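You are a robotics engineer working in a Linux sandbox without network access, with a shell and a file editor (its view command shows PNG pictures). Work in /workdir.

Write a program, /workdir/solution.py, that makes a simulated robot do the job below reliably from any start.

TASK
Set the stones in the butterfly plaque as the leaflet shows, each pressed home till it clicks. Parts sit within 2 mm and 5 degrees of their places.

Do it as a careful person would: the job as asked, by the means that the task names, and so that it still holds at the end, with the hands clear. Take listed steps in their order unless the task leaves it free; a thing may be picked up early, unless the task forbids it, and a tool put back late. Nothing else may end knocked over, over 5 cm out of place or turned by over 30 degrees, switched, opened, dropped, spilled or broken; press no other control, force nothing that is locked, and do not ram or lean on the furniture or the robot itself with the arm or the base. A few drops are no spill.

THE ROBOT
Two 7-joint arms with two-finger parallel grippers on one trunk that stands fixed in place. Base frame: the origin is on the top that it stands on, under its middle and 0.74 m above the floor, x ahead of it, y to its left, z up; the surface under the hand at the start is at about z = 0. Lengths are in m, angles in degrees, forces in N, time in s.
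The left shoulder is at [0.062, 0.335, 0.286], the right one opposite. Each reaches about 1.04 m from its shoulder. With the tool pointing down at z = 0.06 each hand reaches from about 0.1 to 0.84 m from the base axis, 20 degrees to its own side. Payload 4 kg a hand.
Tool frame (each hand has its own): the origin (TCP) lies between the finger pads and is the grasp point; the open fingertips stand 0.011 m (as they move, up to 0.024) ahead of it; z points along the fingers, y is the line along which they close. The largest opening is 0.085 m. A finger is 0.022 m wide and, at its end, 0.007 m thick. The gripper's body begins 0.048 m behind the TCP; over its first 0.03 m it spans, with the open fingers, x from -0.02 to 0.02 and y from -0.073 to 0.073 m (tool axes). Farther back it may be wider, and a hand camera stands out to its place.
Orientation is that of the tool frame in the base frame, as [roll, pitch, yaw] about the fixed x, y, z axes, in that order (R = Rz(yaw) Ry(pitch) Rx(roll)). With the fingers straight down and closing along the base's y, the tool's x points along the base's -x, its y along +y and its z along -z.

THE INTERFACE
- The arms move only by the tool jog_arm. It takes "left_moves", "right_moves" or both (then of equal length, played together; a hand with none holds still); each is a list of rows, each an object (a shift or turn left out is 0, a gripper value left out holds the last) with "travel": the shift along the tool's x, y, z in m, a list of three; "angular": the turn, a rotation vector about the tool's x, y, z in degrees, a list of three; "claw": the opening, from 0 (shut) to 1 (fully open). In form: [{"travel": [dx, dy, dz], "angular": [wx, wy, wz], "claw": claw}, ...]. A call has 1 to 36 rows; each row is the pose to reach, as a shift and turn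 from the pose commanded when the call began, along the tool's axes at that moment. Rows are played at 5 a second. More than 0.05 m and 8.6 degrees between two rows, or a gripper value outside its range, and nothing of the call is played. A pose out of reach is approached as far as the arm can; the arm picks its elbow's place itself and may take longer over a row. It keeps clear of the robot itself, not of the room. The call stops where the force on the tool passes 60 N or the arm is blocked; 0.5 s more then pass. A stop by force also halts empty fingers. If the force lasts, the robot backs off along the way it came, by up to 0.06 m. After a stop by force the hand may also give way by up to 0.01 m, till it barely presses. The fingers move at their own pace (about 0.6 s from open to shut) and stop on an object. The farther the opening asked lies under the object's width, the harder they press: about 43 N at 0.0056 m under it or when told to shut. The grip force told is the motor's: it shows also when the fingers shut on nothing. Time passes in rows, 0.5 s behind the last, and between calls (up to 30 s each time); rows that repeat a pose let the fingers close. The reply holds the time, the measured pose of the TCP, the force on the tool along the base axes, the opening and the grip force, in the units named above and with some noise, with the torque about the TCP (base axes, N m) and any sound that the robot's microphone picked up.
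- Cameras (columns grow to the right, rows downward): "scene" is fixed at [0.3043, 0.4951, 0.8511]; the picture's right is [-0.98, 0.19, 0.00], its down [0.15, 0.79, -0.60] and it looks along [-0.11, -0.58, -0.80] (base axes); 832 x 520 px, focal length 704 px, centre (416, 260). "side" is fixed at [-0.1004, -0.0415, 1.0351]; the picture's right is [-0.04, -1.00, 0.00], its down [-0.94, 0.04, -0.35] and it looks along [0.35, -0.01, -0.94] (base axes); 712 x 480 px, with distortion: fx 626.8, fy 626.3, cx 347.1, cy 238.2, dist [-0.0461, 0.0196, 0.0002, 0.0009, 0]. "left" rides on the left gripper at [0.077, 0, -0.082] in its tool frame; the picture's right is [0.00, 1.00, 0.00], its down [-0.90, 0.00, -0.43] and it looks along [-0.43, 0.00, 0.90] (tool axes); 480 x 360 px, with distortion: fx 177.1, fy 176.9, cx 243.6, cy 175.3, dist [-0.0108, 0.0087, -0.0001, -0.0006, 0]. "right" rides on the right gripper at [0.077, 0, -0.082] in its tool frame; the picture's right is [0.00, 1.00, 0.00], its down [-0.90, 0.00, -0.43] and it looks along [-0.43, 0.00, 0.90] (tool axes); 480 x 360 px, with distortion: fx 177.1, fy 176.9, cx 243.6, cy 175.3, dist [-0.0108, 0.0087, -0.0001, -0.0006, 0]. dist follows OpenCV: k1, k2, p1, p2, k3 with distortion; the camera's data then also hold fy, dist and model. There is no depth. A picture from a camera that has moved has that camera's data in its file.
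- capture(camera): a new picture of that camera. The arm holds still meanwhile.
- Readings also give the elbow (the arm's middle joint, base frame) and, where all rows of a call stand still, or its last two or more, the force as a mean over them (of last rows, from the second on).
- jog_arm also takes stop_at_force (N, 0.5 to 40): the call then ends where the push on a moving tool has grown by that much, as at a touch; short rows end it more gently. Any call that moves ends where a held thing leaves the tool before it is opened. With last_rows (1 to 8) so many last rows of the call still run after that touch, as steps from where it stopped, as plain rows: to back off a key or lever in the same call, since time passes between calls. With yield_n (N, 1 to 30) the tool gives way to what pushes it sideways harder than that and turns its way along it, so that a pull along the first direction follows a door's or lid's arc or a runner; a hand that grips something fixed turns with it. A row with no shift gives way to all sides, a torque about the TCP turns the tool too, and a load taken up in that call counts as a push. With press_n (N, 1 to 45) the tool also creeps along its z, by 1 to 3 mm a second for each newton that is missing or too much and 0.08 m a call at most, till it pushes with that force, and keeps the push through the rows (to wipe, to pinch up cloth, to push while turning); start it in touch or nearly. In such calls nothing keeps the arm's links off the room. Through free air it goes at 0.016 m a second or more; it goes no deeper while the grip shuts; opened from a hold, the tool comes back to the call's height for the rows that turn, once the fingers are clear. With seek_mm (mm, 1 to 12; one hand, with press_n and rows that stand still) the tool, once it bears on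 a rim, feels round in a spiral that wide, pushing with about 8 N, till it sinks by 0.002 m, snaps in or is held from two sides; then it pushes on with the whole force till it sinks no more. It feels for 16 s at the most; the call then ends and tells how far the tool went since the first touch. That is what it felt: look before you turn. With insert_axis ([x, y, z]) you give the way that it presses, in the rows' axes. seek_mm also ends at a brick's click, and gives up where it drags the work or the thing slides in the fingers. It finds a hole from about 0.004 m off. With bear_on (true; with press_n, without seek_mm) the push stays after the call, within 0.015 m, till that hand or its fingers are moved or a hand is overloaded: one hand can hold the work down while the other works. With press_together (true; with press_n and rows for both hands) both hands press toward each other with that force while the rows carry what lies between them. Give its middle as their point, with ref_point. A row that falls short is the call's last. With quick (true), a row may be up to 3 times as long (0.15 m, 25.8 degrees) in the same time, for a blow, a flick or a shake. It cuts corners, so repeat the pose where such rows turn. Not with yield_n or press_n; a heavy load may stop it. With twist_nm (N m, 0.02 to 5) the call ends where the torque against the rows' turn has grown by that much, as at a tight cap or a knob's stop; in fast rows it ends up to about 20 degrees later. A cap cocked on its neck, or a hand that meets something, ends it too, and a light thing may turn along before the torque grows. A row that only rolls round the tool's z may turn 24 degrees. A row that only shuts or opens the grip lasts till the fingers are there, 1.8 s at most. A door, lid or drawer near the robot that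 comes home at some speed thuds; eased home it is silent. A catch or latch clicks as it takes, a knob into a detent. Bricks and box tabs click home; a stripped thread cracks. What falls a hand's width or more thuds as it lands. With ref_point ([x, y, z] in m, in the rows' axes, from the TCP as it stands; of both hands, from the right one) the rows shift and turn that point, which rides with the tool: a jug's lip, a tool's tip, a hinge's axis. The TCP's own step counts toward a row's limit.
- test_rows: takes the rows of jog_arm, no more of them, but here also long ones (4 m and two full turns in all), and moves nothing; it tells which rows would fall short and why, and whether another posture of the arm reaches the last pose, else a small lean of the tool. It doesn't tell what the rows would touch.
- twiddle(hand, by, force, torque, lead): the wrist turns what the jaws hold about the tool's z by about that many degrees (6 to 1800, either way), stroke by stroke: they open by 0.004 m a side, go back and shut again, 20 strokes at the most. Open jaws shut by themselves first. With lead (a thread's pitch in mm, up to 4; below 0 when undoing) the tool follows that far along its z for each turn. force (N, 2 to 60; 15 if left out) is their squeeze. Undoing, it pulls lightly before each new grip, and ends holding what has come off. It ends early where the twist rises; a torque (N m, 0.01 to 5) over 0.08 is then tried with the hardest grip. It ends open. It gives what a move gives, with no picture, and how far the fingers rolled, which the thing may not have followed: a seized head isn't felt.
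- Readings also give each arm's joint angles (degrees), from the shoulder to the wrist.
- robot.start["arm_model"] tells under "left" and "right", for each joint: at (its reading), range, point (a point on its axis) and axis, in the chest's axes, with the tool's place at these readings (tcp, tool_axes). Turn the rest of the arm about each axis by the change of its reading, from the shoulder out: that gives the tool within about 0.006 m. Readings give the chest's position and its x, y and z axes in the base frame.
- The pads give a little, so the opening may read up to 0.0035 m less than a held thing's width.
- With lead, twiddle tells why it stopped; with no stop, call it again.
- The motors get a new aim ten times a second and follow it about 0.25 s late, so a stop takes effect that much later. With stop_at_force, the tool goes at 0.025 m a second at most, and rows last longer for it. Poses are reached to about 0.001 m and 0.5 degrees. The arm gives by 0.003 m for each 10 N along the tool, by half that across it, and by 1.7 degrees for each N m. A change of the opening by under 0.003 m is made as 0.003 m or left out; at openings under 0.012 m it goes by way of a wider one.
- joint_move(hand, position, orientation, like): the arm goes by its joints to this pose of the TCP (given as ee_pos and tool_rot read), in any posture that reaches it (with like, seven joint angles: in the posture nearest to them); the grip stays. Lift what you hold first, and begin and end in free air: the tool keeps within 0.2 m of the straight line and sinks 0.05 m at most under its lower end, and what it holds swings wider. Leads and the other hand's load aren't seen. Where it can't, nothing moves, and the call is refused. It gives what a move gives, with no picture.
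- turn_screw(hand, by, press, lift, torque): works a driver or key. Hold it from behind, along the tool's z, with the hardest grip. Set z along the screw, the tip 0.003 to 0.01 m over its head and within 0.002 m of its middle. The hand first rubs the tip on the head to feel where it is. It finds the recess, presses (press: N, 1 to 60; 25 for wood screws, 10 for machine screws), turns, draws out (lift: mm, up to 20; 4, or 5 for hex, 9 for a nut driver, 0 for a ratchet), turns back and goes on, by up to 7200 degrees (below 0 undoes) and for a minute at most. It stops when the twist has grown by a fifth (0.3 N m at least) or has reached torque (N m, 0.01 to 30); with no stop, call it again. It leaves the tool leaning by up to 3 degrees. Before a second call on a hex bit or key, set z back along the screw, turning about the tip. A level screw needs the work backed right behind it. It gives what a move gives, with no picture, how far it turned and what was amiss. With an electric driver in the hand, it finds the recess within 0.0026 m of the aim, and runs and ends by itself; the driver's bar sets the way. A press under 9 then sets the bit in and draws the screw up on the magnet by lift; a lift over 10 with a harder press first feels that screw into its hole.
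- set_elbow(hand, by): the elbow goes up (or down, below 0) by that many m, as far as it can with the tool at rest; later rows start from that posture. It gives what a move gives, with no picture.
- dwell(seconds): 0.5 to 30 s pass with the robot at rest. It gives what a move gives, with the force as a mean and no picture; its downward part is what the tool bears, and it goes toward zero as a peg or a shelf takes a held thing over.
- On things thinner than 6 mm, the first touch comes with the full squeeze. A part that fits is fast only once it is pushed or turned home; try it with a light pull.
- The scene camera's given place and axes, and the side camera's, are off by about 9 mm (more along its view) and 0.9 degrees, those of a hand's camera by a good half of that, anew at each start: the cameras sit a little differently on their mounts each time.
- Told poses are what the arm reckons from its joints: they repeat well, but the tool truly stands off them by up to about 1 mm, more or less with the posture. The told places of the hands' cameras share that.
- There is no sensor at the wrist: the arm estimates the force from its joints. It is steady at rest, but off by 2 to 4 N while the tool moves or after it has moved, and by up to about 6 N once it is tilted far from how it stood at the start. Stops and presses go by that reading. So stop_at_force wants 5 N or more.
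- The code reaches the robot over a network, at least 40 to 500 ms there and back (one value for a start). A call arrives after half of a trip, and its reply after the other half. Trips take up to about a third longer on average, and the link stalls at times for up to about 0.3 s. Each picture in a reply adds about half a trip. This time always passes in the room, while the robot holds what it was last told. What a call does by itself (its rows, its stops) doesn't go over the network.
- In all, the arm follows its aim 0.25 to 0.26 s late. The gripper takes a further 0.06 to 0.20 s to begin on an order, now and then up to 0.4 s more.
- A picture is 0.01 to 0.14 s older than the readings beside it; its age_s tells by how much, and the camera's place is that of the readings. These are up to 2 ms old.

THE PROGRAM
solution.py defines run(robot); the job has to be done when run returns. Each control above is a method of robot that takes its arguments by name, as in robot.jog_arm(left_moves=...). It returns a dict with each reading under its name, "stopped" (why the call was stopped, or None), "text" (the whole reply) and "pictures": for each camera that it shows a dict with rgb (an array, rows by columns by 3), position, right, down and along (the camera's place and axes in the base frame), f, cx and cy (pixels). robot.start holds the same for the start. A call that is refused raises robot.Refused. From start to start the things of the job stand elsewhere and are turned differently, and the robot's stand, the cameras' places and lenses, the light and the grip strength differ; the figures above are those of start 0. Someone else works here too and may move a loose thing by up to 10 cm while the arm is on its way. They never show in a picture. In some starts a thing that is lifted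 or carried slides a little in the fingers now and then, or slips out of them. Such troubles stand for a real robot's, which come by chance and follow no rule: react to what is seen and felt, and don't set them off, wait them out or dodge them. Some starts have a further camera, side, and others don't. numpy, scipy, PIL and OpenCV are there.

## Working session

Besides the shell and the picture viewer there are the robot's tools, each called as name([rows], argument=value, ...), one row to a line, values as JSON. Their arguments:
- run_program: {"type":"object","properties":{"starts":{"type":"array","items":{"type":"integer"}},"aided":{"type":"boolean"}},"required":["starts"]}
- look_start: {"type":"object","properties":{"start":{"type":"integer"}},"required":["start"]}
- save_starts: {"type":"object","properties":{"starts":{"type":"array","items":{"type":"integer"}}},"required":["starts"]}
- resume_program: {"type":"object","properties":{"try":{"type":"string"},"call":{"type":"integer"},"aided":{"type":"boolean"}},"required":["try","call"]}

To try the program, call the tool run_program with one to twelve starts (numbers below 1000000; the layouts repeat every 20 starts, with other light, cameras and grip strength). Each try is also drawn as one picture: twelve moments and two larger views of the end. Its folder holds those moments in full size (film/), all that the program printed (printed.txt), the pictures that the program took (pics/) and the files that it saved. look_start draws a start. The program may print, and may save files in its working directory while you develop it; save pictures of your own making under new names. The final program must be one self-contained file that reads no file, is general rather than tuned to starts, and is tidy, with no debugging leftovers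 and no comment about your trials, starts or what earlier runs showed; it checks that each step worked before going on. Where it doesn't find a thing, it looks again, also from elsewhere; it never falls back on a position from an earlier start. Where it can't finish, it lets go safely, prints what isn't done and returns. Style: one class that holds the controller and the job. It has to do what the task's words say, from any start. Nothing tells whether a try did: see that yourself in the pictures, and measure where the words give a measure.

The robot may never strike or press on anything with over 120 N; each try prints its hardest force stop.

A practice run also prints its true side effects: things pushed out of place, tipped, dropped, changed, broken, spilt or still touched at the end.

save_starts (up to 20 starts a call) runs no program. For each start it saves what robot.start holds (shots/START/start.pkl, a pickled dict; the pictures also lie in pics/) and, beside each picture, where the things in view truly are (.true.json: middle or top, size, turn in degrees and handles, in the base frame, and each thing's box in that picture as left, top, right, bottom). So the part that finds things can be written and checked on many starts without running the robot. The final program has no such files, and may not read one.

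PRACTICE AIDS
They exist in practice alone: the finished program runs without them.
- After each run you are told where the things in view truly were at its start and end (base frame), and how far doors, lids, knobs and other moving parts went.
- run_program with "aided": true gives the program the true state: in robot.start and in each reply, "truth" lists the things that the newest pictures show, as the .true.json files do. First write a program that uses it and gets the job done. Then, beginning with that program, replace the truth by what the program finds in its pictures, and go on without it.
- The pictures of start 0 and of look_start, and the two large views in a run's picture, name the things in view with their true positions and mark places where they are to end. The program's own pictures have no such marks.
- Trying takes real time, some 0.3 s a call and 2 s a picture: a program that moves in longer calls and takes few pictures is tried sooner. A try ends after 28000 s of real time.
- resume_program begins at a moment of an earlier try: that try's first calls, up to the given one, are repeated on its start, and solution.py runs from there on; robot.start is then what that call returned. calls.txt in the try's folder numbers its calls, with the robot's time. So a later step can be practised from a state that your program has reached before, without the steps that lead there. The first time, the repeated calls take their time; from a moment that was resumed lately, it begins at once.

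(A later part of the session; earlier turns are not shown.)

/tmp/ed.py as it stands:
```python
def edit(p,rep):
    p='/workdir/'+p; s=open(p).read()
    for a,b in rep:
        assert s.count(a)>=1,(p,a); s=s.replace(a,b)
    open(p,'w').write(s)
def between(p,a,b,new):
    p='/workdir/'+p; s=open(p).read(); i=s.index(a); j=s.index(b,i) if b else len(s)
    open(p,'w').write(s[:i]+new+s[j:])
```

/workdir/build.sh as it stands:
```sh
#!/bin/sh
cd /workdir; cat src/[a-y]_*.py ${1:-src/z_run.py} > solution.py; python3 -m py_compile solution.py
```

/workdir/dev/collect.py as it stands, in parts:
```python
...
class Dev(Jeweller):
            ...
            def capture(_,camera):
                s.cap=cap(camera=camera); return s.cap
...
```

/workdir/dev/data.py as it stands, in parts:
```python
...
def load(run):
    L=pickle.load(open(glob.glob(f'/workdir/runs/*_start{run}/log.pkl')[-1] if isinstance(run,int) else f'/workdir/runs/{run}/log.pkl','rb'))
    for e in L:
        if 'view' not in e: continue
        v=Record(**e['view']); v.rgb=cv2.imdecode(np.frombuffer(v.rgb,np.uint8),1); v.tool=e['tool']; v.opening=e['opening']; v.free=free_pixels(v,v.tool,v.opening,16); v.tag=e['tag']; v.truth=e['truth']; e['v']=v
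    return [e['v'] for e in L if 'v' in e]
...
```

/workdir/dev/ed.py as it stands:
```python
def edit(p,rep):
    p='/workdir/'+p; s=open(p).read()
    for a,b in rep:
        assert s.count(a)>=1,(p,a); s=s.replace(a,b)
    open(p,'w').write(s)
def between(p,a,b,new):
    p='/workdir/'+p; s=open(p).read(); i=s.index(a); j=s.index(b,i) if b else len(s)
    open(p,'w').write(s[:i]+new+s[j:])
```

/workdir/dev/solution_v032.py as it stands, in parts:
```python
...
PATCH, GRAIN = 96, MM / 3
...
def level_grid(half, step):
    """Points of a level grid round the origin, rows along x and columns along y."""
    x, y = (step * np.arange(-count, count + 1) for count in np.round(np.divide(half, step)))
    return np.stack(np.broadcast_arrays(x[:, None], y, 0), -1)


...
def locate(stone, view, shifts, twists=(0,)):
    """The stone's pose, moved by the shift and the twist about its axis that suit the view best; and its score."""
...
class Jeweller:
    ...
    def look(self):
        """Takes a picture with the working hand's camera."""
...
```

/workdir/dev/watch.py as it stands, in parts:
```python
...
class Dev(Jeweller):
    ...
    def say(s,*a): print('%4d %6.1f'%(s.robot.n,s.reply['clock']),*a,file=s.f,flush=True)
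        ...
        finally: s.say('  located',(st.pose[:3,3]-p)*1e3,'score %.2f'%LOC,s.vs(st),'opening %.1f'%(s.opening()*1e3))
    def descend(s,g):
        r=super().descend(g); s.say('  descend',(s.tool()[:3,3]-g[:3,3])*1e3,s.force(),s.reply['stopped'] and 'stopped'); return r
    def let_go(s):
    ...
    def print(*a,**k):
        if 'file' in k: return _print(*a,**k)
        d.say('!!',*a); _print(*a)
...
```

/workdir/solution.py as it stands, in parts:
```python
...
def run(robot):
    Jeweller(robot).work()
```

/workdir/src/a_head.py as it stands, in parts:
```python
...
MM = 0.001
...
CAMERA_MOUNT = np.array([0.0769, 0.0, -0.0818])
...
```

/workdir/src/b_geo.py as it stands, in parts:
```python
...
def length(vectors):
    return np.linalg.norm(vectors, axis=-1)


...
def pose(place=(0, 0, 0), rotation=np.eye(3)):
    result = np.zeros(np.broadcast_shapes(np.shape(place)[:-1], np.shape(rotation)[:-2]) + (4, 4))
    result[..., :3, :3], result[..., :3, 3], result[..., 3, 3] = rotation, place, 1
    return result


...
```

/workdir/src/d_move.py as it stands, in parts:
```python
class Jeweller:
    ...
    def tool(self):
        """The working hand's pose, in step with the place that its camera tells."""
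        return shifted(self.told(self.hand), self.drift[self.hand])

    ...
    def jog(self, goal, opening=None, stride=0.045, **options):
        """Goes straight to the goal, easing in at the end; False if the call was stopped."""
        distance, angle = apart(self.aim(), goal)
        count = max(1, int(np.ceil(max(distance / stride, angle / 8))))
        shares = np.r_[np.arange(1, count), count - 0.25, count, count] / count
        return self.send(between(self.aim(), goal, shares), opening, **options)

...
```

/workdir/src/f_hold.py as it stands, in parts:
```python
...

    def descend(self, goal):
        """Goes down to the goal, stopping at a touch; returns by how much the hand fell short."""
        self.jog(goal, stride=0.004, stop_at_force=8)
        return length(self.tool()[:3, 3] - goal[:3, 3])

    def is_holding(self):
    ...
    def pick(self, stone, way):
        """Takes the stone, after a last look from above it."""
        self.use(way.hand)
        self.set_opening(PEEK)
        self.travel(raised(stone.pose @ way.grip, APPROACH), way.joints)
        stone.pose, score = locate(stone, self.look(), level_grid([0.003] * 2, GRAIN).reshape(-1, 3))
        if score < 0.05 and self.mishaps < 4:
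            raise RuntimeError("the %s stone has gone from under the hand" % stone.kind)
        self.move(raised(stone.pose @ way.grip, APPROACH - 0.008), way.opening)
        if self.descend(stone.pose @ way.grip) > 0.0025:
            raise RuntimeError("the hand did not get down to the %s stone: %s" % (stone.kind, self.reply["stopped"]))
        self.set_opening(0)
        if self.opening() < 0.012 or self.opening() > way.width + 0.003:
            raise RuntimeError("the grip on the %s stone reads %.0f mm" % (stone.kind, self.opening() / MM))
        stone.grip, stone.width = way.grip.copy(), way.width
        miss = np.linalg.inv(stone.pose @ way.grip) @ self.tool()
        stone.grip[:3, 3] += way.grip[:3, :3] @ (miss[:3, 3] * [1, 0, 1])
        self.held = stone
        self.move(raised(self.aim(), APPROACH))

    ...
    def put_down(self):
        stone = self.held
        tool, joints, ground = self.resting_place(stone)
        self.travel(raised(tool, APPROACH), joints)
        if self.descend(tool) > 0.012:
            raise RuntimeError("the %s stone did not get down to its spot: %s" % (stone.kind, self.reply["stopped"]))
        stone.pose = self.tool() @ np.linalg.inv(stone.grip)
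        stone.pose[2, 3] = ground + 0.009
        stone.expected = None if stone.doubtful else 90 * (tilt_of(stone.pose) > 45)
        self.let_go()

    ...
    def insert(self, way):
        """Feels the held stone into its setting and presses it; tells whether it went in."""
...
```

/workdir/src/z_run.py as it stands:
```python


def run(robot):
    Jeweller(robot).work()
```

run_program(starts=[130,131,132,133,134,135,136,137,138,139])

```text
start 130: the program ran to its end; ended at 1640 s after 863 calls; force stops 0; side effects: none; picture: runs/032_start130/film.png
truly, at the start (base frame, m): black round stone middle [0.242, 0.194, 0.008], turned -179.0 degrees; orange oval stone middle [0.267, 0.095, 0.018], turned -87.0 degrees; orange oval stone middle [0.377, -0.359, 0.008], turned 69.0 degrees; teal round stone middle [0.338, 0.097, 0.018], turned 144.0 degrees; pink round stone middle [0.378, 0.1, 0.018], turned 87.0 degrees; purple square stone middle [0.359, 0.181, 0.018], turned -169.0 degrees; white round stone middle [0.242, 0.133, 0.018], turned 105.0 degrees; teal round stone middle [0.329, -0.225, 0.018], turned -128.0 degrees; pink round stone middle [0.211, -0.23, 0.008], turned -78.0 degrees; purple square stone middle [0.247, -0.262, 0.018], turned -143.0 degrees; white round stone middle [0.45, -0.244, 0.008], turned 87.0 degrees; butterfly plaque leaflet middle [0.595, -0.04, 0.133], turned -96.0 degrees; stone board middle [0.314, 0.124, 0.005], turned -87.0 degrees; stone board middle [0.325, -0.271, 0.005], turned -87.0 degrees; butterfly plaque middle [0.331, -0.07, 0.027], turned -90.0 degrees; setting block middle [0.33, -0.07, 0.015], turned -90.0 degrees
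truly, at the end (base frame, m): black round stone middle [0.38, -0.07, 0.034], turned -130.0 degrees; orange oval stone middle [0.34, -0.07, 0.034], turned -89.0 degrees; orange oval stone middle [0.294, -0.07, 0.034], turned 92.0 degrees; teal round stone middle [0.357, -0.112, 0.034], turned 139.0 degrees; pink round stone middle [0.381, -0.146, 0.034], turned 131.0 degrees; purple square stone middle [0.307, -0.106, 0.034], turned 180.0 degrees; white round stone middle [0.277, -0.126, 0.034], turned 135.0 degrees; teal round stone middle [0.357, -0.028, 0.034], turned -118.0 degrees; pink round stone middle [0.381, 0.006, 0.034], turned 136.0 degrees; purple square stone middle [0.307, -0.034, 0.034], turned -90.0 degrees; white round stone middle [0.277, -0.014, 0.034], turned 146.0 degrees
Step 3: stopped in row 4 (right hand): the held thing left the tool; the commanded pose is now the measured one
Step 3: stopped (right hand): the held thing left the tool; the commanded pose is now the measured one
Step 3: the black stone did not get down to its spot: stopped in row 5 (right hand): the held thing left the tool; the commanded pose is now the measured one
Step 8: stopped in row 11 (left hand): the held thing left the tool; the commanded pose is now the measured one
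All the stones are set.

start 131: the program ran to its end; ended at 934 s after 527 calls; force stops 0; side effects: none; picture: runs/032_start131/film.png
truly, at the start (base frame, m): black round stone middle [0.234, 0.297, 0.018], turned 89.0 degrees; orange oval stone middle [0.219, 0.214, 0.018], turned 23.0 degrees; orange oval stone middle [0.347, -0.217, 0.018], turned -37.0 degrees; teal round stone middle [0.279, 0.272, 0.018], turned -85.0 degrees; pink round stone middle [0.326, 0.209, 0.018], turned -63.0 degrees; purple square stone middle [0.343, 0.249, 0.018], turned 30.0 degrees; white round stone middle [0.284, 0.22, 0.018], turned -85.0 degrees; teal round stone middle [0.286, -0.131, 0.018], turned -177.0 degrees; pink round stone middle [0.335, -0.137, 0.018], turned -77.0 degrees; purple square stone middle [0.237, -0.241, 0.011], turned 17.0 degrees; white round stone middle [0.229, -0.17, 0.018], turned 23.0 degrees; butterfly plaque leaflet middle [0.543, 0.046, 0.133], turned -85.0 degrees; stone board middle [0.281, 0.246, 0.005], turned -85.0 degrees; stone board middle [0.275, -0.169, 0.005], turned -89.0 degrees; butterfly plaque middle [0.281, 0.03, 0.027], turned -90.0 degrees; setting block middle [0.28, 0.03, 0.015], turned -90.0 degrees
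truly, at the end (base frame, m): black round stone middle [0.33, 0.029, 0.034], turned 47.0 degrees; orange oval stone middle [0.244, 0.03, 0.034], turned 91.0 degrees; orange oval stone middle [0.29, 0.029, 0.034], turned -89.0 degrees; teal round stone middle [0.307, -0.013, 0.034], turned -81.0 degrees; pink round stone middle [0.331, -0.047, 0.034], turned -162.0 degrees; purple square stone middle [0.257, -0.006, 0.034], turned 0.0 degrees; white round stone middle [0.227, 0.086, 0.034], turned -106.0 degrees; teal round stone middle [0.307, 0.071, 0.034], turned -90.0 degrees; pink round stone middle [0.331, 0.105, 0.034], turned -96.0 degrees; purple square stone middle [0.257, 0.066, 0.034], turned 0.0 degrees; white round stone middle [0.227, -0.026, 0.034], turned 51.0 degrees
Step 3: the black stone is not where it was seen
All the stones are set.

start 132: the program ran to its end; ended at 1242 s after 673 calls; force stops 0; side effects: none; picture: runs/032_start132/film.png
truly, at the start (base frame, m): black round stone middle [0.305, 0.206, 0.018], turned 167.0 degrees; orange oval stone middle [0.207, 0.192, 0.018], turned -44.0 degrees; orange oval stone middle [0.187, -0.255, 0.009], turned -82.0 degrees; teal round stone middle [0.193, 0.261, 0.018], turned 115.0 degrees; pink round stone middle [0.341, 0.191, 0.018], turned -112.0 degrees; purple square stone middle [0.325, 0.306, 0.008], turned -95.0 degrees; white round stone middle [0.394, 0.245, 0.008], turned 66.0 degrees; teal round stone middle [0.248, -0.163, 0.018], turned -175.0 degrees; pink round stone middle [0.35, -0.152, 0.018], turned -4.0 degrees; purple square stone middle [0.321, -0.234, 0.018], turned -139.0 degrees; white round stone middle [0.152, -0.173, 0.008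], turned -90.0 degrees; butterfly plaque leaflet middle [0.562, -0.006, 0.133], turned -89.0 degrees; stone board middle [0.28, -0.195, 0.005], turned -89.0 degrees; stone board middle [0.27, 0.235, 0.005], turned -90.0 degrees; butterfly plaque middle [0.281, 0.03, 0.027], turned -90.0 degrees; setting block middle [0.28, 0.03, 0.015], turned -90.0 degrees
truly, at the end (base frame, m): black round stone middle [0.33, 0.03, 0.034], turned 49.0 degrees; orange oval stone middle [0.244, 0.03, 0.034], turned -89.0 degrees; orange oval stone middle [0.29, 0.03, 0.034], turned -89.0 degrees; teal round stone middle [0.308, -0.012, 0.034], turned 139.0 degrees; pink round stone middle [0.332, -0.046, 0.034], turned -107.0 degrees; purple square stone middle [0.258, -0.006, 0.034], turned -90.0 degrees; white round stone middle [0.227, 0.085, 0.034], turned -65.0 degrees; teal round stone middle [0.307, 0.072, 0.034], turned -139.0 degrees; pink round stone middle [0.331, 0.106, 0.034], turned 89.0 degrees; purple square stone middle [0.257, 0.066, 0.034], turned -90.0 degrees; white round stone middle [0.228, -0.027, 0.034], turned -34.0 degrees
Step 3: stopped in row 3 (right hand): the held thing left the tool; the commanded pose is now the measured one
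All the stones are set.

start 133: the program ran to its end; ended at 1238 s after 694 calls; force stops 0; side effects: none; picture: runs/032_start133/film.png
truly, at the start (base frame, m): black round stone middle [0.291, 0.241, 0.008], turned 170.0 degrees; orange oval stone middle [0.249, 0.128, 0.018], turned 162.0 degrees; orange oval stone middle [0.265, -0.269, 0.018], turned 126.0 degrees; teal round stone middle [0.408, 0.137, 0.013], turned 87.0 degrees; pink round stone middle [0.322, 0.129, 0.018], turned 113.0 degrees; purple square stone middle [0.371, 0.126, 0.018], turned -90.0 degrees; white round stone middle [0.334, 0.066, 0.008], turned -2.0 degrees; teal round stone middle [0.364, -0.293, 0.018], turned -65.0 degrees; pink round stone middle [0.293, -0.346, 0.008], turned -17.0 degrees; purple square stone middle [0.372, -0.202, 0.009], turned 149.0 degrees; white round stone middle [0.411, -0.224, 0.008], turned -39.0 degrees; stone board middle [0.32, 0.135, 0.005], turned -90.0 degrees; butterfly plaque middle [0.331, -0.07, 0.027], turned -90.0 degrees; setting block middle [0.33, -0.07, 0.015], turned -90.0 degrees; butterfly plaque leaflet middle [0.595, -0.122, 0.133], turned -91.0 degrees; headscarf middle [0.488, -0.568, 0.026], its own corners [[0.567, -0.513, 0.005], [0.534, -0.589, 0.012], [0.444, -0.707, 0.003], [0.41, -0.52, 0.001]], 26% lying open
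truly, at the end (base frame, m): black round stone middle [0.381, -0.07, 0.034], turned 162.0 degrees; orange oval stone middle [0.341, -0.07, 0.034], turned 91.0 degrees; orange oval stone middle [0.295, -0.07, 0.034], turned 91.0 degrees; teal round stone middle [0.358, -0.112, 0.034], turned 4.0 degrees; pink round stone middle [0.382, -0.146, 0.034], turned 109.0 degrees; purple square stone middle [0.308, -0.034, 0.034], turned -90.0 degrees; white round stone middle [0.278, -0.126, 0.034], turned -178.0 degrees; teal round stone middle [0.358, -0.028, 0.034], turned -108.0 degrees; pink round stone middle [0.382, 0.006, 0.034], turned 139.0 degrees; purple square stone middle [0.308, -0.106, 0.034], turned -90.0 degrees; white round stone middle [0.278, -0.014, 0.034], turned -98.0 degrees
Step 3: the black stone has gone from under the hand
Step 10: stopped (right hand): the held thing left the tool; the commanded pose is now the measured one
All the stones are set.

start 134: the program ran to its end; ended at 1064 s after 592 calls; force stops 0; side effects: none; picture: runs/032_start134/film.png
truly, at the start (base frame, m): black round stone middle [0.402, 0.157, 0.008], turned 113.0 degrees; orange oval stone middle [0.246, 0.143, 0.018], turned 100.0 degrees; orange oval stone middle [0.3, -0.27, 0.018], turned -126.0 degrees; teal round stone middle [0.308, 0.205, 0.018], turned -83.0 degrees; pink round stone middle [0.36, 0.181, 0.018], turned -13.0 degrees; purple square stone middle [0.396, 0.209, 0.013], turned 45.0 degrees; white round stone middle [0.401, 0.124, 0.008], turned -110.0 degrees; teal round stone middle [0.384, -0.249, 0.018], turned 126.0 degrees; pink round stone middle [0.355, -0.147, 0.008], turned 2.0 degrees; purple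 square stone middle [0.259, -0.231, 0.018], turned -76.0 degrees; white round stone middle [0.245, -0.329, 0.008], turned -9.0 degrees; butterfly plaque leaflet middle [0.574, 0.01, 0.133], turned -98.0 degrees; stone board middle [0.311, 0.179, 0.005], turned -83.0 degrees; butterfly plaque middle [0.331, -0.02, 0.027], turned -90.0 degrees; setting block middle [0.33, -0.02, 0.015], turned -90.0 degrees; stone board middle [0.32, -0.225, 0.005], turned -90.0 degrees
truly, at the end (base frame, m): black round stone middle [0.38, -0.02, 0.034], turned 94.0 degrees; orange oval stone middle [0.34, -0.02, 0.034], turned 91.0 degrees; orange oval stone middle [0.294, -0.021, 0.034], turned -88.0 degrees; teal round stone middle [0.357, -0.062, 0.034], turned -169.0 degrees; pink round stone middle [0.382, -0.096, 0.034], turned 13.0 degrees; purple square stone middle [0.307, 0.015, 0.034], turned 1.0 degrees; white round stone middle [0.278, -0.077, 0.034], turned 163.0 degrees; teal round stone middle [0.357, 0.022, 0.034], turned -179.0 degrees; pink round stone middle [0.38, 0.056, 0.034], turned -9.0 degrees; purple square stone middle [0.307, -0.057, 0.034], turned -89.0 degrees; white round stone middle [0.276, 0.035, 0.034], turned -34.0 degrees
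Step 3: the black stone has gone from under the hand
All the stones are set.

start 135: the program ran to its end; ended at 1166 s after 603 calls; force stops 0; side effects: none; picture: runs/032_start135/film.png
truly, at the start (base frame, m): black round stone middle [0.281, 0.219, 0.008], turned 71.0 degrees; orange oval stone middle [0.261, 0.342, 0.018], turned 92.0 degrees; orange oval stone middle [0.337, -0.122, 0.018], turned -38.0 degrees; teal round stone middle [0.359, 0.301, 0.013], turned -82.0 degrees; pink round stone middle [0.314, 0.218, 0.008], turned 13.0 degrees; purple square stone middle [0.197, 0.316, 0.018], turned -130.0 degrees; white round stone middle [0.202, 0.214, 0.008], turned 178.0 degrees; teal round stone middle [0.255, -0.098, 0.018], turned 140.0 degrees; pink round stone middle [0.294, -0.231, 0.008], turned -171.0 degrees; purple square stone middle [0.209, -0.057, 0.013], turned -51.0 degrees; white round stone middle [0.391, -0.176, 0.008], turned 91.0 degrees; butterfly plaque leaflet middle [0.537, 0.051, 0.133], turned -94.0 degrees; butterfly plaque middle [0.281, 0.08, 0.027], turned -90.0 degrees; setting block middle [0.28, 0.08, 0.015], turned -90.0 degrees; stone board middle [0.27, 0.285, 0.005], turned -90.0 degrees; stone board middle [0.27, -0.125, 0.005], turned -90.0 degrees
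truly, at the end (base frame, m): black round stone middle [0.33, 0.08, 0.034], turned 103.0 degrees; orange oval stone middle [0.29, 0.08, 0.034], turned 91.0 degrees; orange oval stone middle [0.244, 0.08, 0.034], turned -89.0 degrees; teal round stone middle [0.307, 0.038, 0.034], turned -65.0 degrees; pink round stone middle [0.331, 0.004, 0.034], turned 38.0 degrees; purple square stone middle [0.257, 0.044, 0.034], turned -90.0 degrees; white round stone middle [0.227, 0.024, 0.034], turned 161.0 degrees; teal round stone middle [0.307, 0.122, 0.034], turned -144.0 degrees; pink round stone middle [0.331, 0.156, 0.034], turned -90.0 degrees; purple square stone middle [0.257, 0.116, 0.034], turned 0.0 degrees; white round stone middle [0.227, 0.136, 0.034], turned 83.0 degrees
All the stones are set.

start 136: the program ran to its end; ended at 1995 s after 962 calls; force stops 0; side effects: none; picture: runs/032_start136/film.png
truly, at the start (base frame, m): black round stone middle [0.212, 0.177, 0.018], turned 156.0 degrees; orange oval stone middle [0.158, 0.14, 0.018], turned 139.0 degrees; orange oval stone middle [0.149, -0.172, 0.018], turned 32.0 degrees; teal round stone middle [0.226, 0.212, 0.018], turned -91.0 degrees; pink round stone middle [0.119, 0.246, 0.008], turned -11.0 degrees; purple square stone middle [0.248, 0.134, 0.018], turned 86.0 degrees; white round stone middle [0.319, 0.262, 0.008], turned 141.0 degrees; teal round stone middle [0.225, -0.22, 0.018], turned -106.0 degrees; pink round stone middle [0.333, -0.171, 0.008], turned 94.0 degrees; purple square stone middle [0.282, -0.217, 0.018], turned 26.0 degrees; white round stone middle [0.167, -0.272, 0.018], turned 96.0 degrees; butterfly plaque leaflet middle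 [0.476, 0.034, 0.133], turned -101.0 degrees; stone board middle [0.226, 0.186, 0.005], turned -91.0 degrees; butterfly plaque middle [0.231, -0.02, 0.027], turned -90.0 degrees; setting block middle [0.23, -0.02, 0.015], turned -90.0 degrees; stone board middle [0.218, -0.221, 0.005], turned -87.0 degrees
truly, at the end (base frame, m): black round stone middle [0.28, -0.02, 0.034], turned 168.0 degrees; orange oval stone middle [0.194, -0.021, 0.034], turned 92.0 degrees; orange oval stone middle [0.24, -0.02, 0.034], turned 89.0 degrees; teal round stone middle [0.258, -0.062, 0.034], turned -102.0 degrees; pink round stone middle [0.282, -0.096, 0.034], turned -22.0 degrees; purple square stone middle [0.207, 0.015, 0.034], turned 90.0 degrees; white round stone middle [0.178, -0.077, 0.034], turned -101.0 degrees; teal round stone middle [0.257, 0.022, 0.034], turned -65.0 degrees; pink round stone middle [0.28, 0.056, 0.034], turned 60.0 degrees; purple square stone middle [0.207, -0.057, 0.034], turned 92.0 degrees; white round stone middle [0.176, 0.035, 0.034], turned 74.0 degrees
Step 10: stopped (left hand): the held thing left the tool; the commanded pose is now the measured one
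Step 10: the white stone is not where it was seen
Step 10: the hand did not get down to the white stone: None
Step 11: the hand did not get down to the white stone: None
All the stones are set.

start 137: the program ran to its end; ended at 932 s after 561 calls; force stops 0; side effects: none; picture: runs/032_start137/film.png
truly, at the start (base frame, m): black round stone middle [0.398, 0.247, 0.018], turned -177.0 degrees; orange oval stone middle [0.227, 0.246, 0.012], turned 46.0 degrees; orange oval stone middle [0.256, -0.085, 0.018], turned 78.0 degrees; teal round stone middle [0.35, 0.317, 0.018], turned -175.0 degrees; pink round stone middle [0.272, 0.311, 0.018], turned -90.0 degrees; purple square stone middle [0.276, 0.342, 0.018], turned 4.0 degrees; white round stone middle [0.334, 0.205, 0.008], turned 146.0 degrees; teal round stone middle [0.32, -0.099, 0.018], turned -90.0 degrees; pink round stone middle [0.412, -0.073, 0.008], turned -115.0 degrees; purple square stone middle [0.262, -0.16, 0.018], turned 113.0 degrees; white round stone middle [0.399, -0.145, 0.018], turned -137.0 degrees; butterfly plaque middle [0.331, 0.08, 0.027], turned -90.0 degrees; setting block middle [0.33, 0.08, 0.015], turned -90.0 degrees; stone board middle [0.32, -0.125, 0.005], turned -90.0 degrees; butterfly plaque leaflet middle [0.608, 0.111, 0.133], turned -92.0 degrees; stone board middle [0.32, 0.285, 0.005], turned -90.0 degrees
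truly, at the end (base frame, m): black round stone middle [0.38, 0.08, 0.034], turned -146.0 degrees; orange oval stone middle [0.34, 0.08, 0.034], turned 90.0 degrees; orange oval stone middle [0.294, 0.081, 0.034], turned 90.0 degrees; teal round stone middle [0.358, 0.122, 0.034], turned -112.0 degrees; pink round stone middle [0.38, 0.004, 0.034], turned -80.0 degrees; purple square stone middle [0.307, 0.045, 0.034], turned -1.0 degrees; white round stone middle [0.276, 0.025, 0.034], turned 112.0 degrees; teal round stone middle [0.356, 0.038, 0.034], turned -63.0 degrees; pink round stone middle [0.382, 0.156, 0.034], turned -88.0 degrees; purple square stone middle [0.307, 0.117, 0.034], turned 89.0 degrees; white round stone middle [0.278, 0.137, 0.034], turned -128.0 degrees
Step 6: stopped in row 3 (left hand): the held thing left the tool; the commanded pose is now the measured one
All the stones are set.

start 138: the program ran to its end; ended at 1094 s after 623 calls; force stops 0; side effects: none; picture: runs/032_start138/film.png
truly, at the start (base frame, m): black round stone middle [0.367, 0.073, 0.008], turned 94.0 degrees; orange oval stone middle [0.34, 0.017, 0.011], turned 82.0 degrees; orange oval stone middle [0.188, -0.285, 0.009], turned 113.0 degrees; teal round stone middle [0.213, 0.151, 0.013], turned -100.0 degrees; pink round stone middle [0.352, 0.152, 0.008], turned 41.0 degrees; purple square stone middle [0.285, 0.105, 0.018], turned -15.0 degrees; white round stone middle [0.25, 0.019, 0.008], turned 35.0 degrees; teal round stone middle [0.306, -0.319, 0.018], turned 27.0 degrees; pink round stone middle [0.173, -0.382, 0.008], turned 114.0 degrees; purple square stone middle [0.255, -0.372, 0.018], turned -89.0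 degrees; white round stone middle [0.251, -0.292, 0.008], turned 122.0 degrees; headscarf middle [0.438, -0.618, 0.026], its own corners [[0.517, -0.563, 0.005], [0.484, -0.639, 0.012], [0.394, -0.757, 0.003], [0.361, -0.57, 0.001]], 26% lying open; butterfly plaque leaflet middle [0.551, -0.199, 0.133], turned -88.0 degrees; stone board middle [0.268, -0.358, 0.005], turned -66.0 degrees; butterfly plaque middle [0.281, -0.12, 0.027], turned -90.0 degrees; setting block middle [0.28, -0.12, 0.015], turned -90.0 degrees
truly, at the end (base frame, m): black round stone middle [0.331, -0.12, 0.034], turned 50.0 degrees; orange oval stone middle [0.245, -0.12, 0.034], turned 92.0 degrees; orange oval stone middle [0.291, -0.12, 0.034], turned -89.0 degrees; teal round stone middle [0.308, -0.162, 0.034], turned 153.0 degrees; pink round stone middle [0.331, -0.044, 0.034], turned 46.0 degrees; purple square stone middle [0.258, -0.084, 0.034], turned 0.0 degrees; white round stone middle [0.228, -0.176, 0.034], turned -8.0 degrees; teal round stone middle [0.307, -0.078, 0.034], turned 57.0 degrees; pink round stone middle [0.332, -0.196, 0.034], turned -101.0 degrees; purple square stone middle [0.258, -0.156, 0.034], turned -90.0 degrees; white round stone middle [0.227, -0.064, 0.034], turned 142.0 degrees
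All the stones are set.

start 139: the program ran to its end; ended at 1310 s after 693 calls; force stops 0; side effects: none; picture: runs/032_start139/film.png
truly, at the start (base frame, m): black round stone middle [0.197, 0.136, 0.008], turned 92.0 degrees; orange oval stone middle [0.222, 0.083, 0.009], turned -76.0 degrees; orange oval stone middle [0.392, -0.199, 0.008], turned 82.0 degrees; teal round stone middle [0.413, 0.167, 0.014], turned 116.0 degrees; pink round stone middle [0.269, 0.184, 0.018], turned 71.0 degrees; purple square stone middle [0.295, 0.058, 0.008], turned 25.0 degrees; white round stone middle [0.29, 0.115, 0.018], turned -173.0 degrees; teal round stone middle [0.27, -0.31, 0.018], turned -108.0 degrees; pink round stone middle [0.303, -0.238, 0.018], turned 117.0 degrees; purple square stone middle [0.386, -0.343, 0.013], turned -32.0 degrees; white round stone middle [0.232, -0.269, 0.008], turned 104.0 degrees; butterfly plaque leaflet middle [0.586, -0.019, 0.133], turned -87.0 degrees; stone board middle [0.32, -0.275, 0.005], turned -90.0 degrees; headscarf middle [0.488, -0.568, 0.026], its own corners [[0.567, -0.513, 0.005], [0.534, -0.589, 0.012], [0.444, -0.707, 0.003], [0.41, -0.52, 0.001]], 26% lying open; butterfly plaque middle [0.331, -0.07, 0.027], turned -90.0 degrees; stone board middle [0.322, 0.136, 0.005], turned -95.0 degrees
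truly, at the end (base frame, m): black round stone middle [0.38, -0.07, 0.034], turned 66.0 degrees; orange oval stone middle [0.294, -0.07, 0.034], turned 91.0 degrees; orange oval stone middle [0.34, -0.07, 0.034], turned 92.0 degrees; teal round stone middle [0.357, -0.028, 0.034], turned 171.0 degrees; pink round stone middle [0.382, -0.146, 0.034], turned 71.0 degrees; purple square stone middle [0.307, -0.034, 0.034], turned 90.0 degrees; white round stone middle [0.278, -0.127, 0.034], turned -156.0 degrees; teal round stone middle [0.358, -0.112, 0.034], turned -25.0 degrees; pink round stone middle [0.381, 0.006, 0.034], turned 157.0 degrees; purple square stone middle [0.308, -0.106, 0.034], turned 0.0 degrees; white round stone middle [0.277, -0.015, 0.034], turned 54.0 degrees
Step 7: the hand did not get down to the purple stone: None
All the stones are set.
```

```bash
cd /workdir && cmp solution.py dev/solution_v032.py && echo same; python3 - <<'E'
import json,glob
for d in ('runs/032_start139/','runs/032_start136/'):
    calls=[l.split() for l in open(d+'calls.txt')]
    fs=sorted((f for f in glob.glob(d+'pics/*.json') if not f.split('/')[-1].startswith('000')),key=lambda f:int(f.split('/')[-1].split('_')[0]))
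    it=iter(fs); run=[]; last=None; t=0
    for c in calls:
        dt=float(c[1])-t; t=float(c[1])
        if c[3]=='capture':
            f=next(it); p=json.load(open(f))['position']
            if p[2]>0.33 and int(c[0])>100: print(d[-4:-1],last,' '.join(run))
            last='%s %s %s'%(c[0],f.split('/')[-1][:-5],[round(x,3) for x in p]); run=[]
        else: run.append(('J' if c[3]=='joint_move' else '')+'%.1f'%dt)
E
```

```text
same
139 473 526_right [0.458, -0.303, 0.15] 1.5 2.5 1.1 1.3 1.3 J7.4 1.3
136 548 604_left [0.255, 0.304, 0.147] 1.7 2.6 1.3 1.4 J3.7 1.4 1.4 1.7 2.6
136 639 698_left [0.387, -0.259, 0.106] 3.3 2.9 1.8
136 704 764_right [0.425, -0.423, 0.135] 1.6 2.7 1.2 1.4 1.5 3.2 J2.8 J2.7 2.0
136 838 902_right [0.425, -0.422, 0.135] 1.6 2.7 1.2 1.4 1.5 3.1 J2.8 J2.7 2.1
```

```bash
cd /workdir && cat > solution.py <<'E'
def run(robot):
    s = robot.start
    print(" | ".join(l for l in s["text"].split("\n") if not any(k in l for k in ("left_", "chest", "elbow", "moment"))))
    robot.capture(camera="right")
E
```

```text
(no output)
```

resume_program(try="runs/032_start136", call=706)

```text
start 136: the program ran to its end; ended at 1472 s after 1 calls; force stops 0; side effects: none; picture: runs/033_start136/film.png
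truly, at the start (base frame, m): black round stone middle [0.212, 0.177, 0.018], turned 156.0 degrees; orange oval stone middle [0.158, 0.14, 0.018], turned 139.0 degrees; orange oval stone middle [0.149, -0.172, 0.018], turned 32.0 degrees; teal round stone middle [0.226, 0.212, 0.018], turned -91.0 degrees; pink round stone middle [0.119, 0.246, 0.008], turned -11.0 degrees; purple square stone middle [0.248, 0.134, 0.018], turned 86.0 degrees; white round stone middle [0.319, 0.262, 0.008], turned 141.0 degrees; teal round stone middle [0.225, -0.22, 0.018], turned -106.0 degrees; pink round stone middle [0.333, -0.171, 0.008], turned 94.0 degrees; purple square stone middle [0.282, -0.217, 0.018], turned 26.0 degrees; white round stone middle [0.167, -0.272, 0.018], turned 96.0 degrees; butterfly plaque leaflet middle [0.476, 0.034, 0.133], turned -101.0 degrees; stone board middle [0.226, 0.186, 0.005], turned -91.0 degrees; butterfly plaque middle [0.231, -0.02, 0.027], turned -90.0 degrees; setting block middle [0.23, -0.02, 0.015], turned -90.0 degrees; stone board middle [0.218, -0.221, 0.005], turned -87.0 degrees
truly, at the end (base frame, m): black round stone middle [0.28, -0.021, 0.034], turned 167.0 degrees; orange oval stone middle [0.194, -0.02, 0.034], turned 91.0 degrees; orange oval stone middle [0.24, -0.021, 0.034], turned 87.0 degrees; teal round stone middle [0.256, -0.063, 0.034], turned -103.0 degrees; pink round stone middle [0.28, -0.097, 0.034], turned -23.0 degrees; purple square stone middle [0.207, 0.016, 0.034], turned 89.0 degrees; white round stone middle [0.368, -0.349, 0.008], turned -141.0 degrees; teal round stone middle [0.257, 0.021, 0.034], turned -66.0 degrees; pink round stone middle [0.281, 0.055, 0.034], turned 58.0 degrees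; purple square stone middle [0.206, -0.056, 0.034], turned 91.0 degrees; white round stone middle [0.167, -0.272, 0.018], turned 96.0 degrees; headscarf middle [0.388, -0.518, 0.026], its own corners [[0.467, -0.463, 0.005], [0.434, -0.539, 0.012], [0.344, -0.657, 0.003], [0.31, -0.47, 0.001]], 26% lying open; stone board middle [0.218, -0.221, 0.005], turned -87.0 degrees; butterfly plaque middle [0.231, -0.02, 0.027], turned -90.0 degrees; setting block middle [0.23, -0.02, 0.015], turned -90.0 degrees; butterfly plaque leaflet middle [0.476, 0.034, 0.133], turned -101.0 degrees
clock: 1471.4 | right_ee_pos: [0.3745, -0.3541, 0.0296] | right_tool_rot: [-179.7, 7.4, -52.8] | right_ft_force: [1.2, -1.1, -0.5] | right_opening: 0.0239 | right_gripper_force: 0.1 | right_joint angles: [-18.6, 35.3, -11.9, 125.8, 3.6, 24.6, -47.6] | right joints allow a turn about the tool's z of: [200.0, -290.0]
```

```bash
cd /workdir && cp dev/solution_v032.py solution.py && echo restored
```

```text
restored
```

```bash
cd /workdir && export OMP_NUM_THREADS=1; python3 - <<'E'
import re,glob,json,numpy as np
np.set_printoptions(suppress=True,precision=1,linewidth=180)
E=[]
for f in glob.glob('runs/0*/log.txt'):
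    if int(f.split('/')[1][:3])<12: continue
    L=open(f).read().split('\n')
    for i,l in enumerate(L):
        m=re.search(r'descend \[(.*?)\] \[(.*?)\] None',l)
        if m:
            e=np.array(m[1].split(),float); E.append(np.linalg.norm(e))
            if E[-1]>1.7: print(f[5:17],l[:70],'|',L[i-1][12:75])
print(len(E),np.percentile(E,[50,90,99,100]))
import sys; sys.path.insert(0,'.')
from solution import *
j=json.load(open('runs/032_start136/pics/764_right.json'))
C=pose(j['position'],np.array([j['right'],j['down'],j['along']]).T)
T=C@np.linalg.inv(pose(CAMERA_MOUNT,Rotation.from_euler('xyz',[-25.46,0,90],degrees=True).as_matrix()))
print('tool at last look',T[:3,3]*1e3,Rotation.from_matrix(T[:3,:3]).as_euler('xyz',degrees=True))
E
grep -n -A3 "def raised" solution.py; sed -n 698,707p runs/032_start136/calls.txt | tr '\n' ';'
```

```text
012_start42/  906 1437.8   descend [-0.4 -1.2  1.2] [ 1.2  2.  -0.2] None | pick left head 16 lean -8 slope -0 alpha -98 w 16.0 gap 8 u -1.
014_start50/  478  994.9   descend [1.5 0.5 1.7] [-1.1 -0.5  0. ] None |   located [0.  0.3 0. ] score 0.54 TRUE tea err [ 2.   0.7 -0.6
014_start50/  814 1624.5   descend [ 0.  -0.6  2. ] [-1.1  2.9  4.7] None |   located [ 0.3 -0.3  0. ] score 0.86 TRUE whi err [-1.2  0.7 -
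014_start50/  925 1846.8   descend [ 0.5 -0.   1.9] [1.5 0.4 5. ] None |   located [ 0.  -0.3  0. ] score 0.69 TRUE whi err [-0.8  0.8  
014_start50/ 1066 2113.1   descend [-0.2  0.6  2.3] [-0.7  1.2  4.6] None |   located [0. 0. 0.] score 0.64 TRUE whi err [-1.3  0.9  0.4] t
025_start111  165  312.7   descend [0.3 0.4 1.8] [0.9 1.5 3.6] None | pick right head 162 lean 0 slope 0 alpha 0 w 16.0 gap 8 u 0.0 v
015_start67/   90  199.2   descend [0.7 0.1 2. ] [1.4 2.7 4.6] None |   located [0.3 0.  0. ] score 0.44 TRUE ora err [-0.6  0.8  0.3
015_start67/  203  387.0   descend [ 1.7 -0.3 -0.5] [2.2 1.3 1.6] None |   located [-1.   1.3  0. ] score 0.19 TRUE bla err [0.4 1.1 0.3
014_start53/  461  984.7   descend [ 0.5 -0.4  2.7] [0.  2.  2.2] None |   located [1.3 3.  0. ] score 0.24 TRUE tea err [ 2.2  3.2 -2.8
014_start53/  646 1379.7   descend [-0.4 -1.   2.7] [0.4 2.3 4.2] None |   located [0. 1. 0.] score 0.34 TRUE tea err [-0.9  1.4  2.6] t
014_start53/  828 1743.2   descend [1.4 0.6 0.9] [0.  1.9 6.7] None |   located [-0.3 -0.7  0. ] score 0.29 TRUE tea err [ 0.9 -0.7 -
012_start44/  108  240.6   descend [-0.  -0.   1.8] [-1.1  3.   5.7] None |   located [ 1.  -0.3  0. ] score 0.29 TRUE ora err [ 2.8 -1.3 -
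012_start49/  252  517.7   descend [ 1.6 -0.5  0.4] [ 0.3 -0.4 -1.8] None | pick left head 151 lean -15 slope 0 alpha 75 w 26.0 gap 8 u 3.2
012_start49/  998 1866.9   descend [ 0.2 -0.5  2. ] [-0.7  0.2  6.5] None | !! Step 7: the purple stone has slid in the fingers
669 [0.7 1.1 2.  2.9]
tool at last look [ 373.2 -353.3   63.4] [-179.8    7.4  -52.8]
900:def raised(tools, height):
901-    """The tool poses moved up as far as they can without going along the line on which the fingers close."""
902-    closing = tools[..., :3, 1]
903-    return shifted(tools, np.asarray(height)[..., None] * unit(Z - closing[..., 2:] * closing))
698 1454.3 s joint_move;699 1457.1 s joint_move;700 1459.8 s joint_move;701 1461.8 s jog_arm;702 1463.3 s jog_arm;703 1466.7 s jog_arm;704 1467.1 s capture;705 1468.7 s jog_arm;706 1471.4 s jog_arm;707 1472.6 s jog_arm;
```

```bash
cd /workdir && export OMP_NUM_THREADS=1 && python3 - <<'E'
exec(open('/workdir/dev/ed.py').read())
edit('src/f_hold.py',[('''    def descend(self, goal):
        """Goes down to the goal, stopping at a touch; returns by how much the hand fell short."""
        self.jog(goal, stride=0.004, stop_at_force=8)
        return length(self.tool()[:3, 3] - goal[:3, 3])
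''','''    def descend(self, goal, slack):
        """Goes down to the goal, stopping at a touch, and makes sure that the hand came within the slack of it."""
        self.jog(goal, stride=0.004, stop_at_force=8)
        miss = length(self.tool()[:3, 3] - goal[:3, 3])
        if miss > slack:
            raise RuntimeError("the hand came down %.1f mm off its goal; %s"
                               % (miss / MM, self.reply["stopped"] or "nothing stopped it"))
'''),('''        if self.descend(stone.pose @ way.grip) > 0.0025:
            raise RuntimeError("the hand did not get down to the %s stone: %s" % (stone.kind, self.reply["stopped"]))
''','''        self.descend(stone.pose @ way.grip, 0.0025)
'''),('''        if self.descend(tool) > 0.012:
            raise RuntimeError("the %s stone did not get down to its spot: %s" % (stone.kind, self.reply["stopped"]))
''','''        self.descend(tool, 0.012)
'''),('"the %s stone has gone from under the hand"','"the %s stone does not show under the hand"')])
edit('dev/watch.py',[('''    def descend(s,g):
        r=super().descend(g); s.say(''','''    def descend(s,g,k):
        r=super().descend(g,k); s.say(''')])
E
./build.sh && awk 'length>120' solution.py | wc -l; grep -n "descend(" solution.py | grep -v can_; python3 - <<'E'
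import json,glob,cv2,numpy as np
ims=[]
for d in ('runs/032_start133/','runs/032_start134/'):
    calls=[l.split() for l in open(d+'calls.txt')]
    fs=sorted((f for f in glob.glob(d+'pics/*.json') if not f.split('/')[-1].startswith('000')),key=lambda f:int(f.split('/')[-1].split('_')[0]))
    caps=[c for c in calls if c[3]=='capture']
    k=next(i for i,(c,f) in enumerate(zip(caps,fs)) if int(c[0])>100 and json.load(open(f))['position'][2]>0.33)
    print(fs[k-1]); ims.append(cv2.imread(fs[k-1][:-4]+'png'))
cv2.imwrite('/tmp/black.png',np.hstack(ims))
E
```

```text
0
1412:    def descend(self, goal, slack):
1436:        self.descend(stone.pose @ way.grip, 0.0025)
1496:        self.descend(tool, 0.012)
runs/032_start133/pics/194_left.json
runs/032_start134/pics/198_left.json
```

View /tmp/black.png

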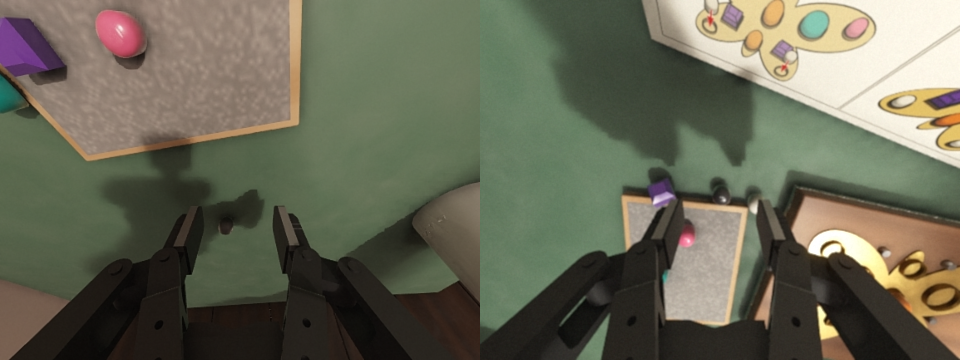

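```bash
cd /workdir && python3 - <<'E'
exec(open('/workdir/dev/ed.py').read())
edit('src/f_hold.py',[('''        stone.pose, score = locate(stone, self.look(), level_grid([0.003] * 2, GRAIN).reshape(-1, 3))
        if score < 0.05 and self.mishaps < 4:
            raise RuntimeError("the %s stone does not show under the hand" % stone.kind)
''','''        found, score = locate(stone, self.look(), level_grid([0.003] * 2, GRAIN).reshape(-1, 3))
        if score >= 0.05:
            stone.pose = found
        elif self.mishaps < 4:
            raise RuntimeError("the %s stone can't be made out under the hand" % stone.kind)
''')])
E
./build.sh && awk 'length>120' solution.py | wc -l; diff solution.py dev/solution_v032.py; cp solution.py dev/solution_v034.py
```

```text
0
1412,1413c1412,1413
<     def descend(self, goal, slack):
<         """Goes down to the goal, stopping at a touch, and makes sure that the hand came within the slack of it."""
---
>     def descend(self, goal):
>         """Goes down to the goal, stopping at a touch; returns by how much the hand fell short."""
1415,1418c1415
<         miss = length(self.tool()[:3, 3] - goal[:3, 3])
<         if miss > slack:
<             raise RuntimeError("the hand came down %.1f mm off its goal; %s"
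<                                % (miss / MM, self.reply["stopped"] or "nothing stopped it"))
---
>         return length(self.tool()[:3, 3] - goal[:3, 3])
1432,1436c1429,1431
<         found, score = locate(stone, self.look(), level_grid([0.003] * 2, GRAIN).reshape(-1, 3))
<         if score >= 0.05:
<             stone.pose = found
<         elif self.mishaps < 4:
<             raise RuntimeError("the %s stone can't be made out under the hand" % stone.kind)
---
>         stone.pose, score = locate(stone, self.look(), level_grid([0.003] * 2, GRAIN).reshape(-1, 3))
>         if score < 0.05 and self.mishaps < 4:
>             raise RuntimeError("the %s stone has gone from under the hand" % stone.kind)
1438c1433,1434
<         self.descend(stone.pose @ way.grip, 0.0025)
---
>         if self.descend(stone.pose @ way.grip) > 0.0025:
>             raise RuntimeError("the hand did not get down to the %s stone: %s" % (stone.kind, self.reply["stopped"]))
1498c1494,1495
<         self.descend(tool, 0.012)
---
>         if self.descend(tool) > 0.012:
>             raise RuntimeError("the %s stone did not get down to its spot: %s" % (stone.kind, self.reply["stopped"]))
```

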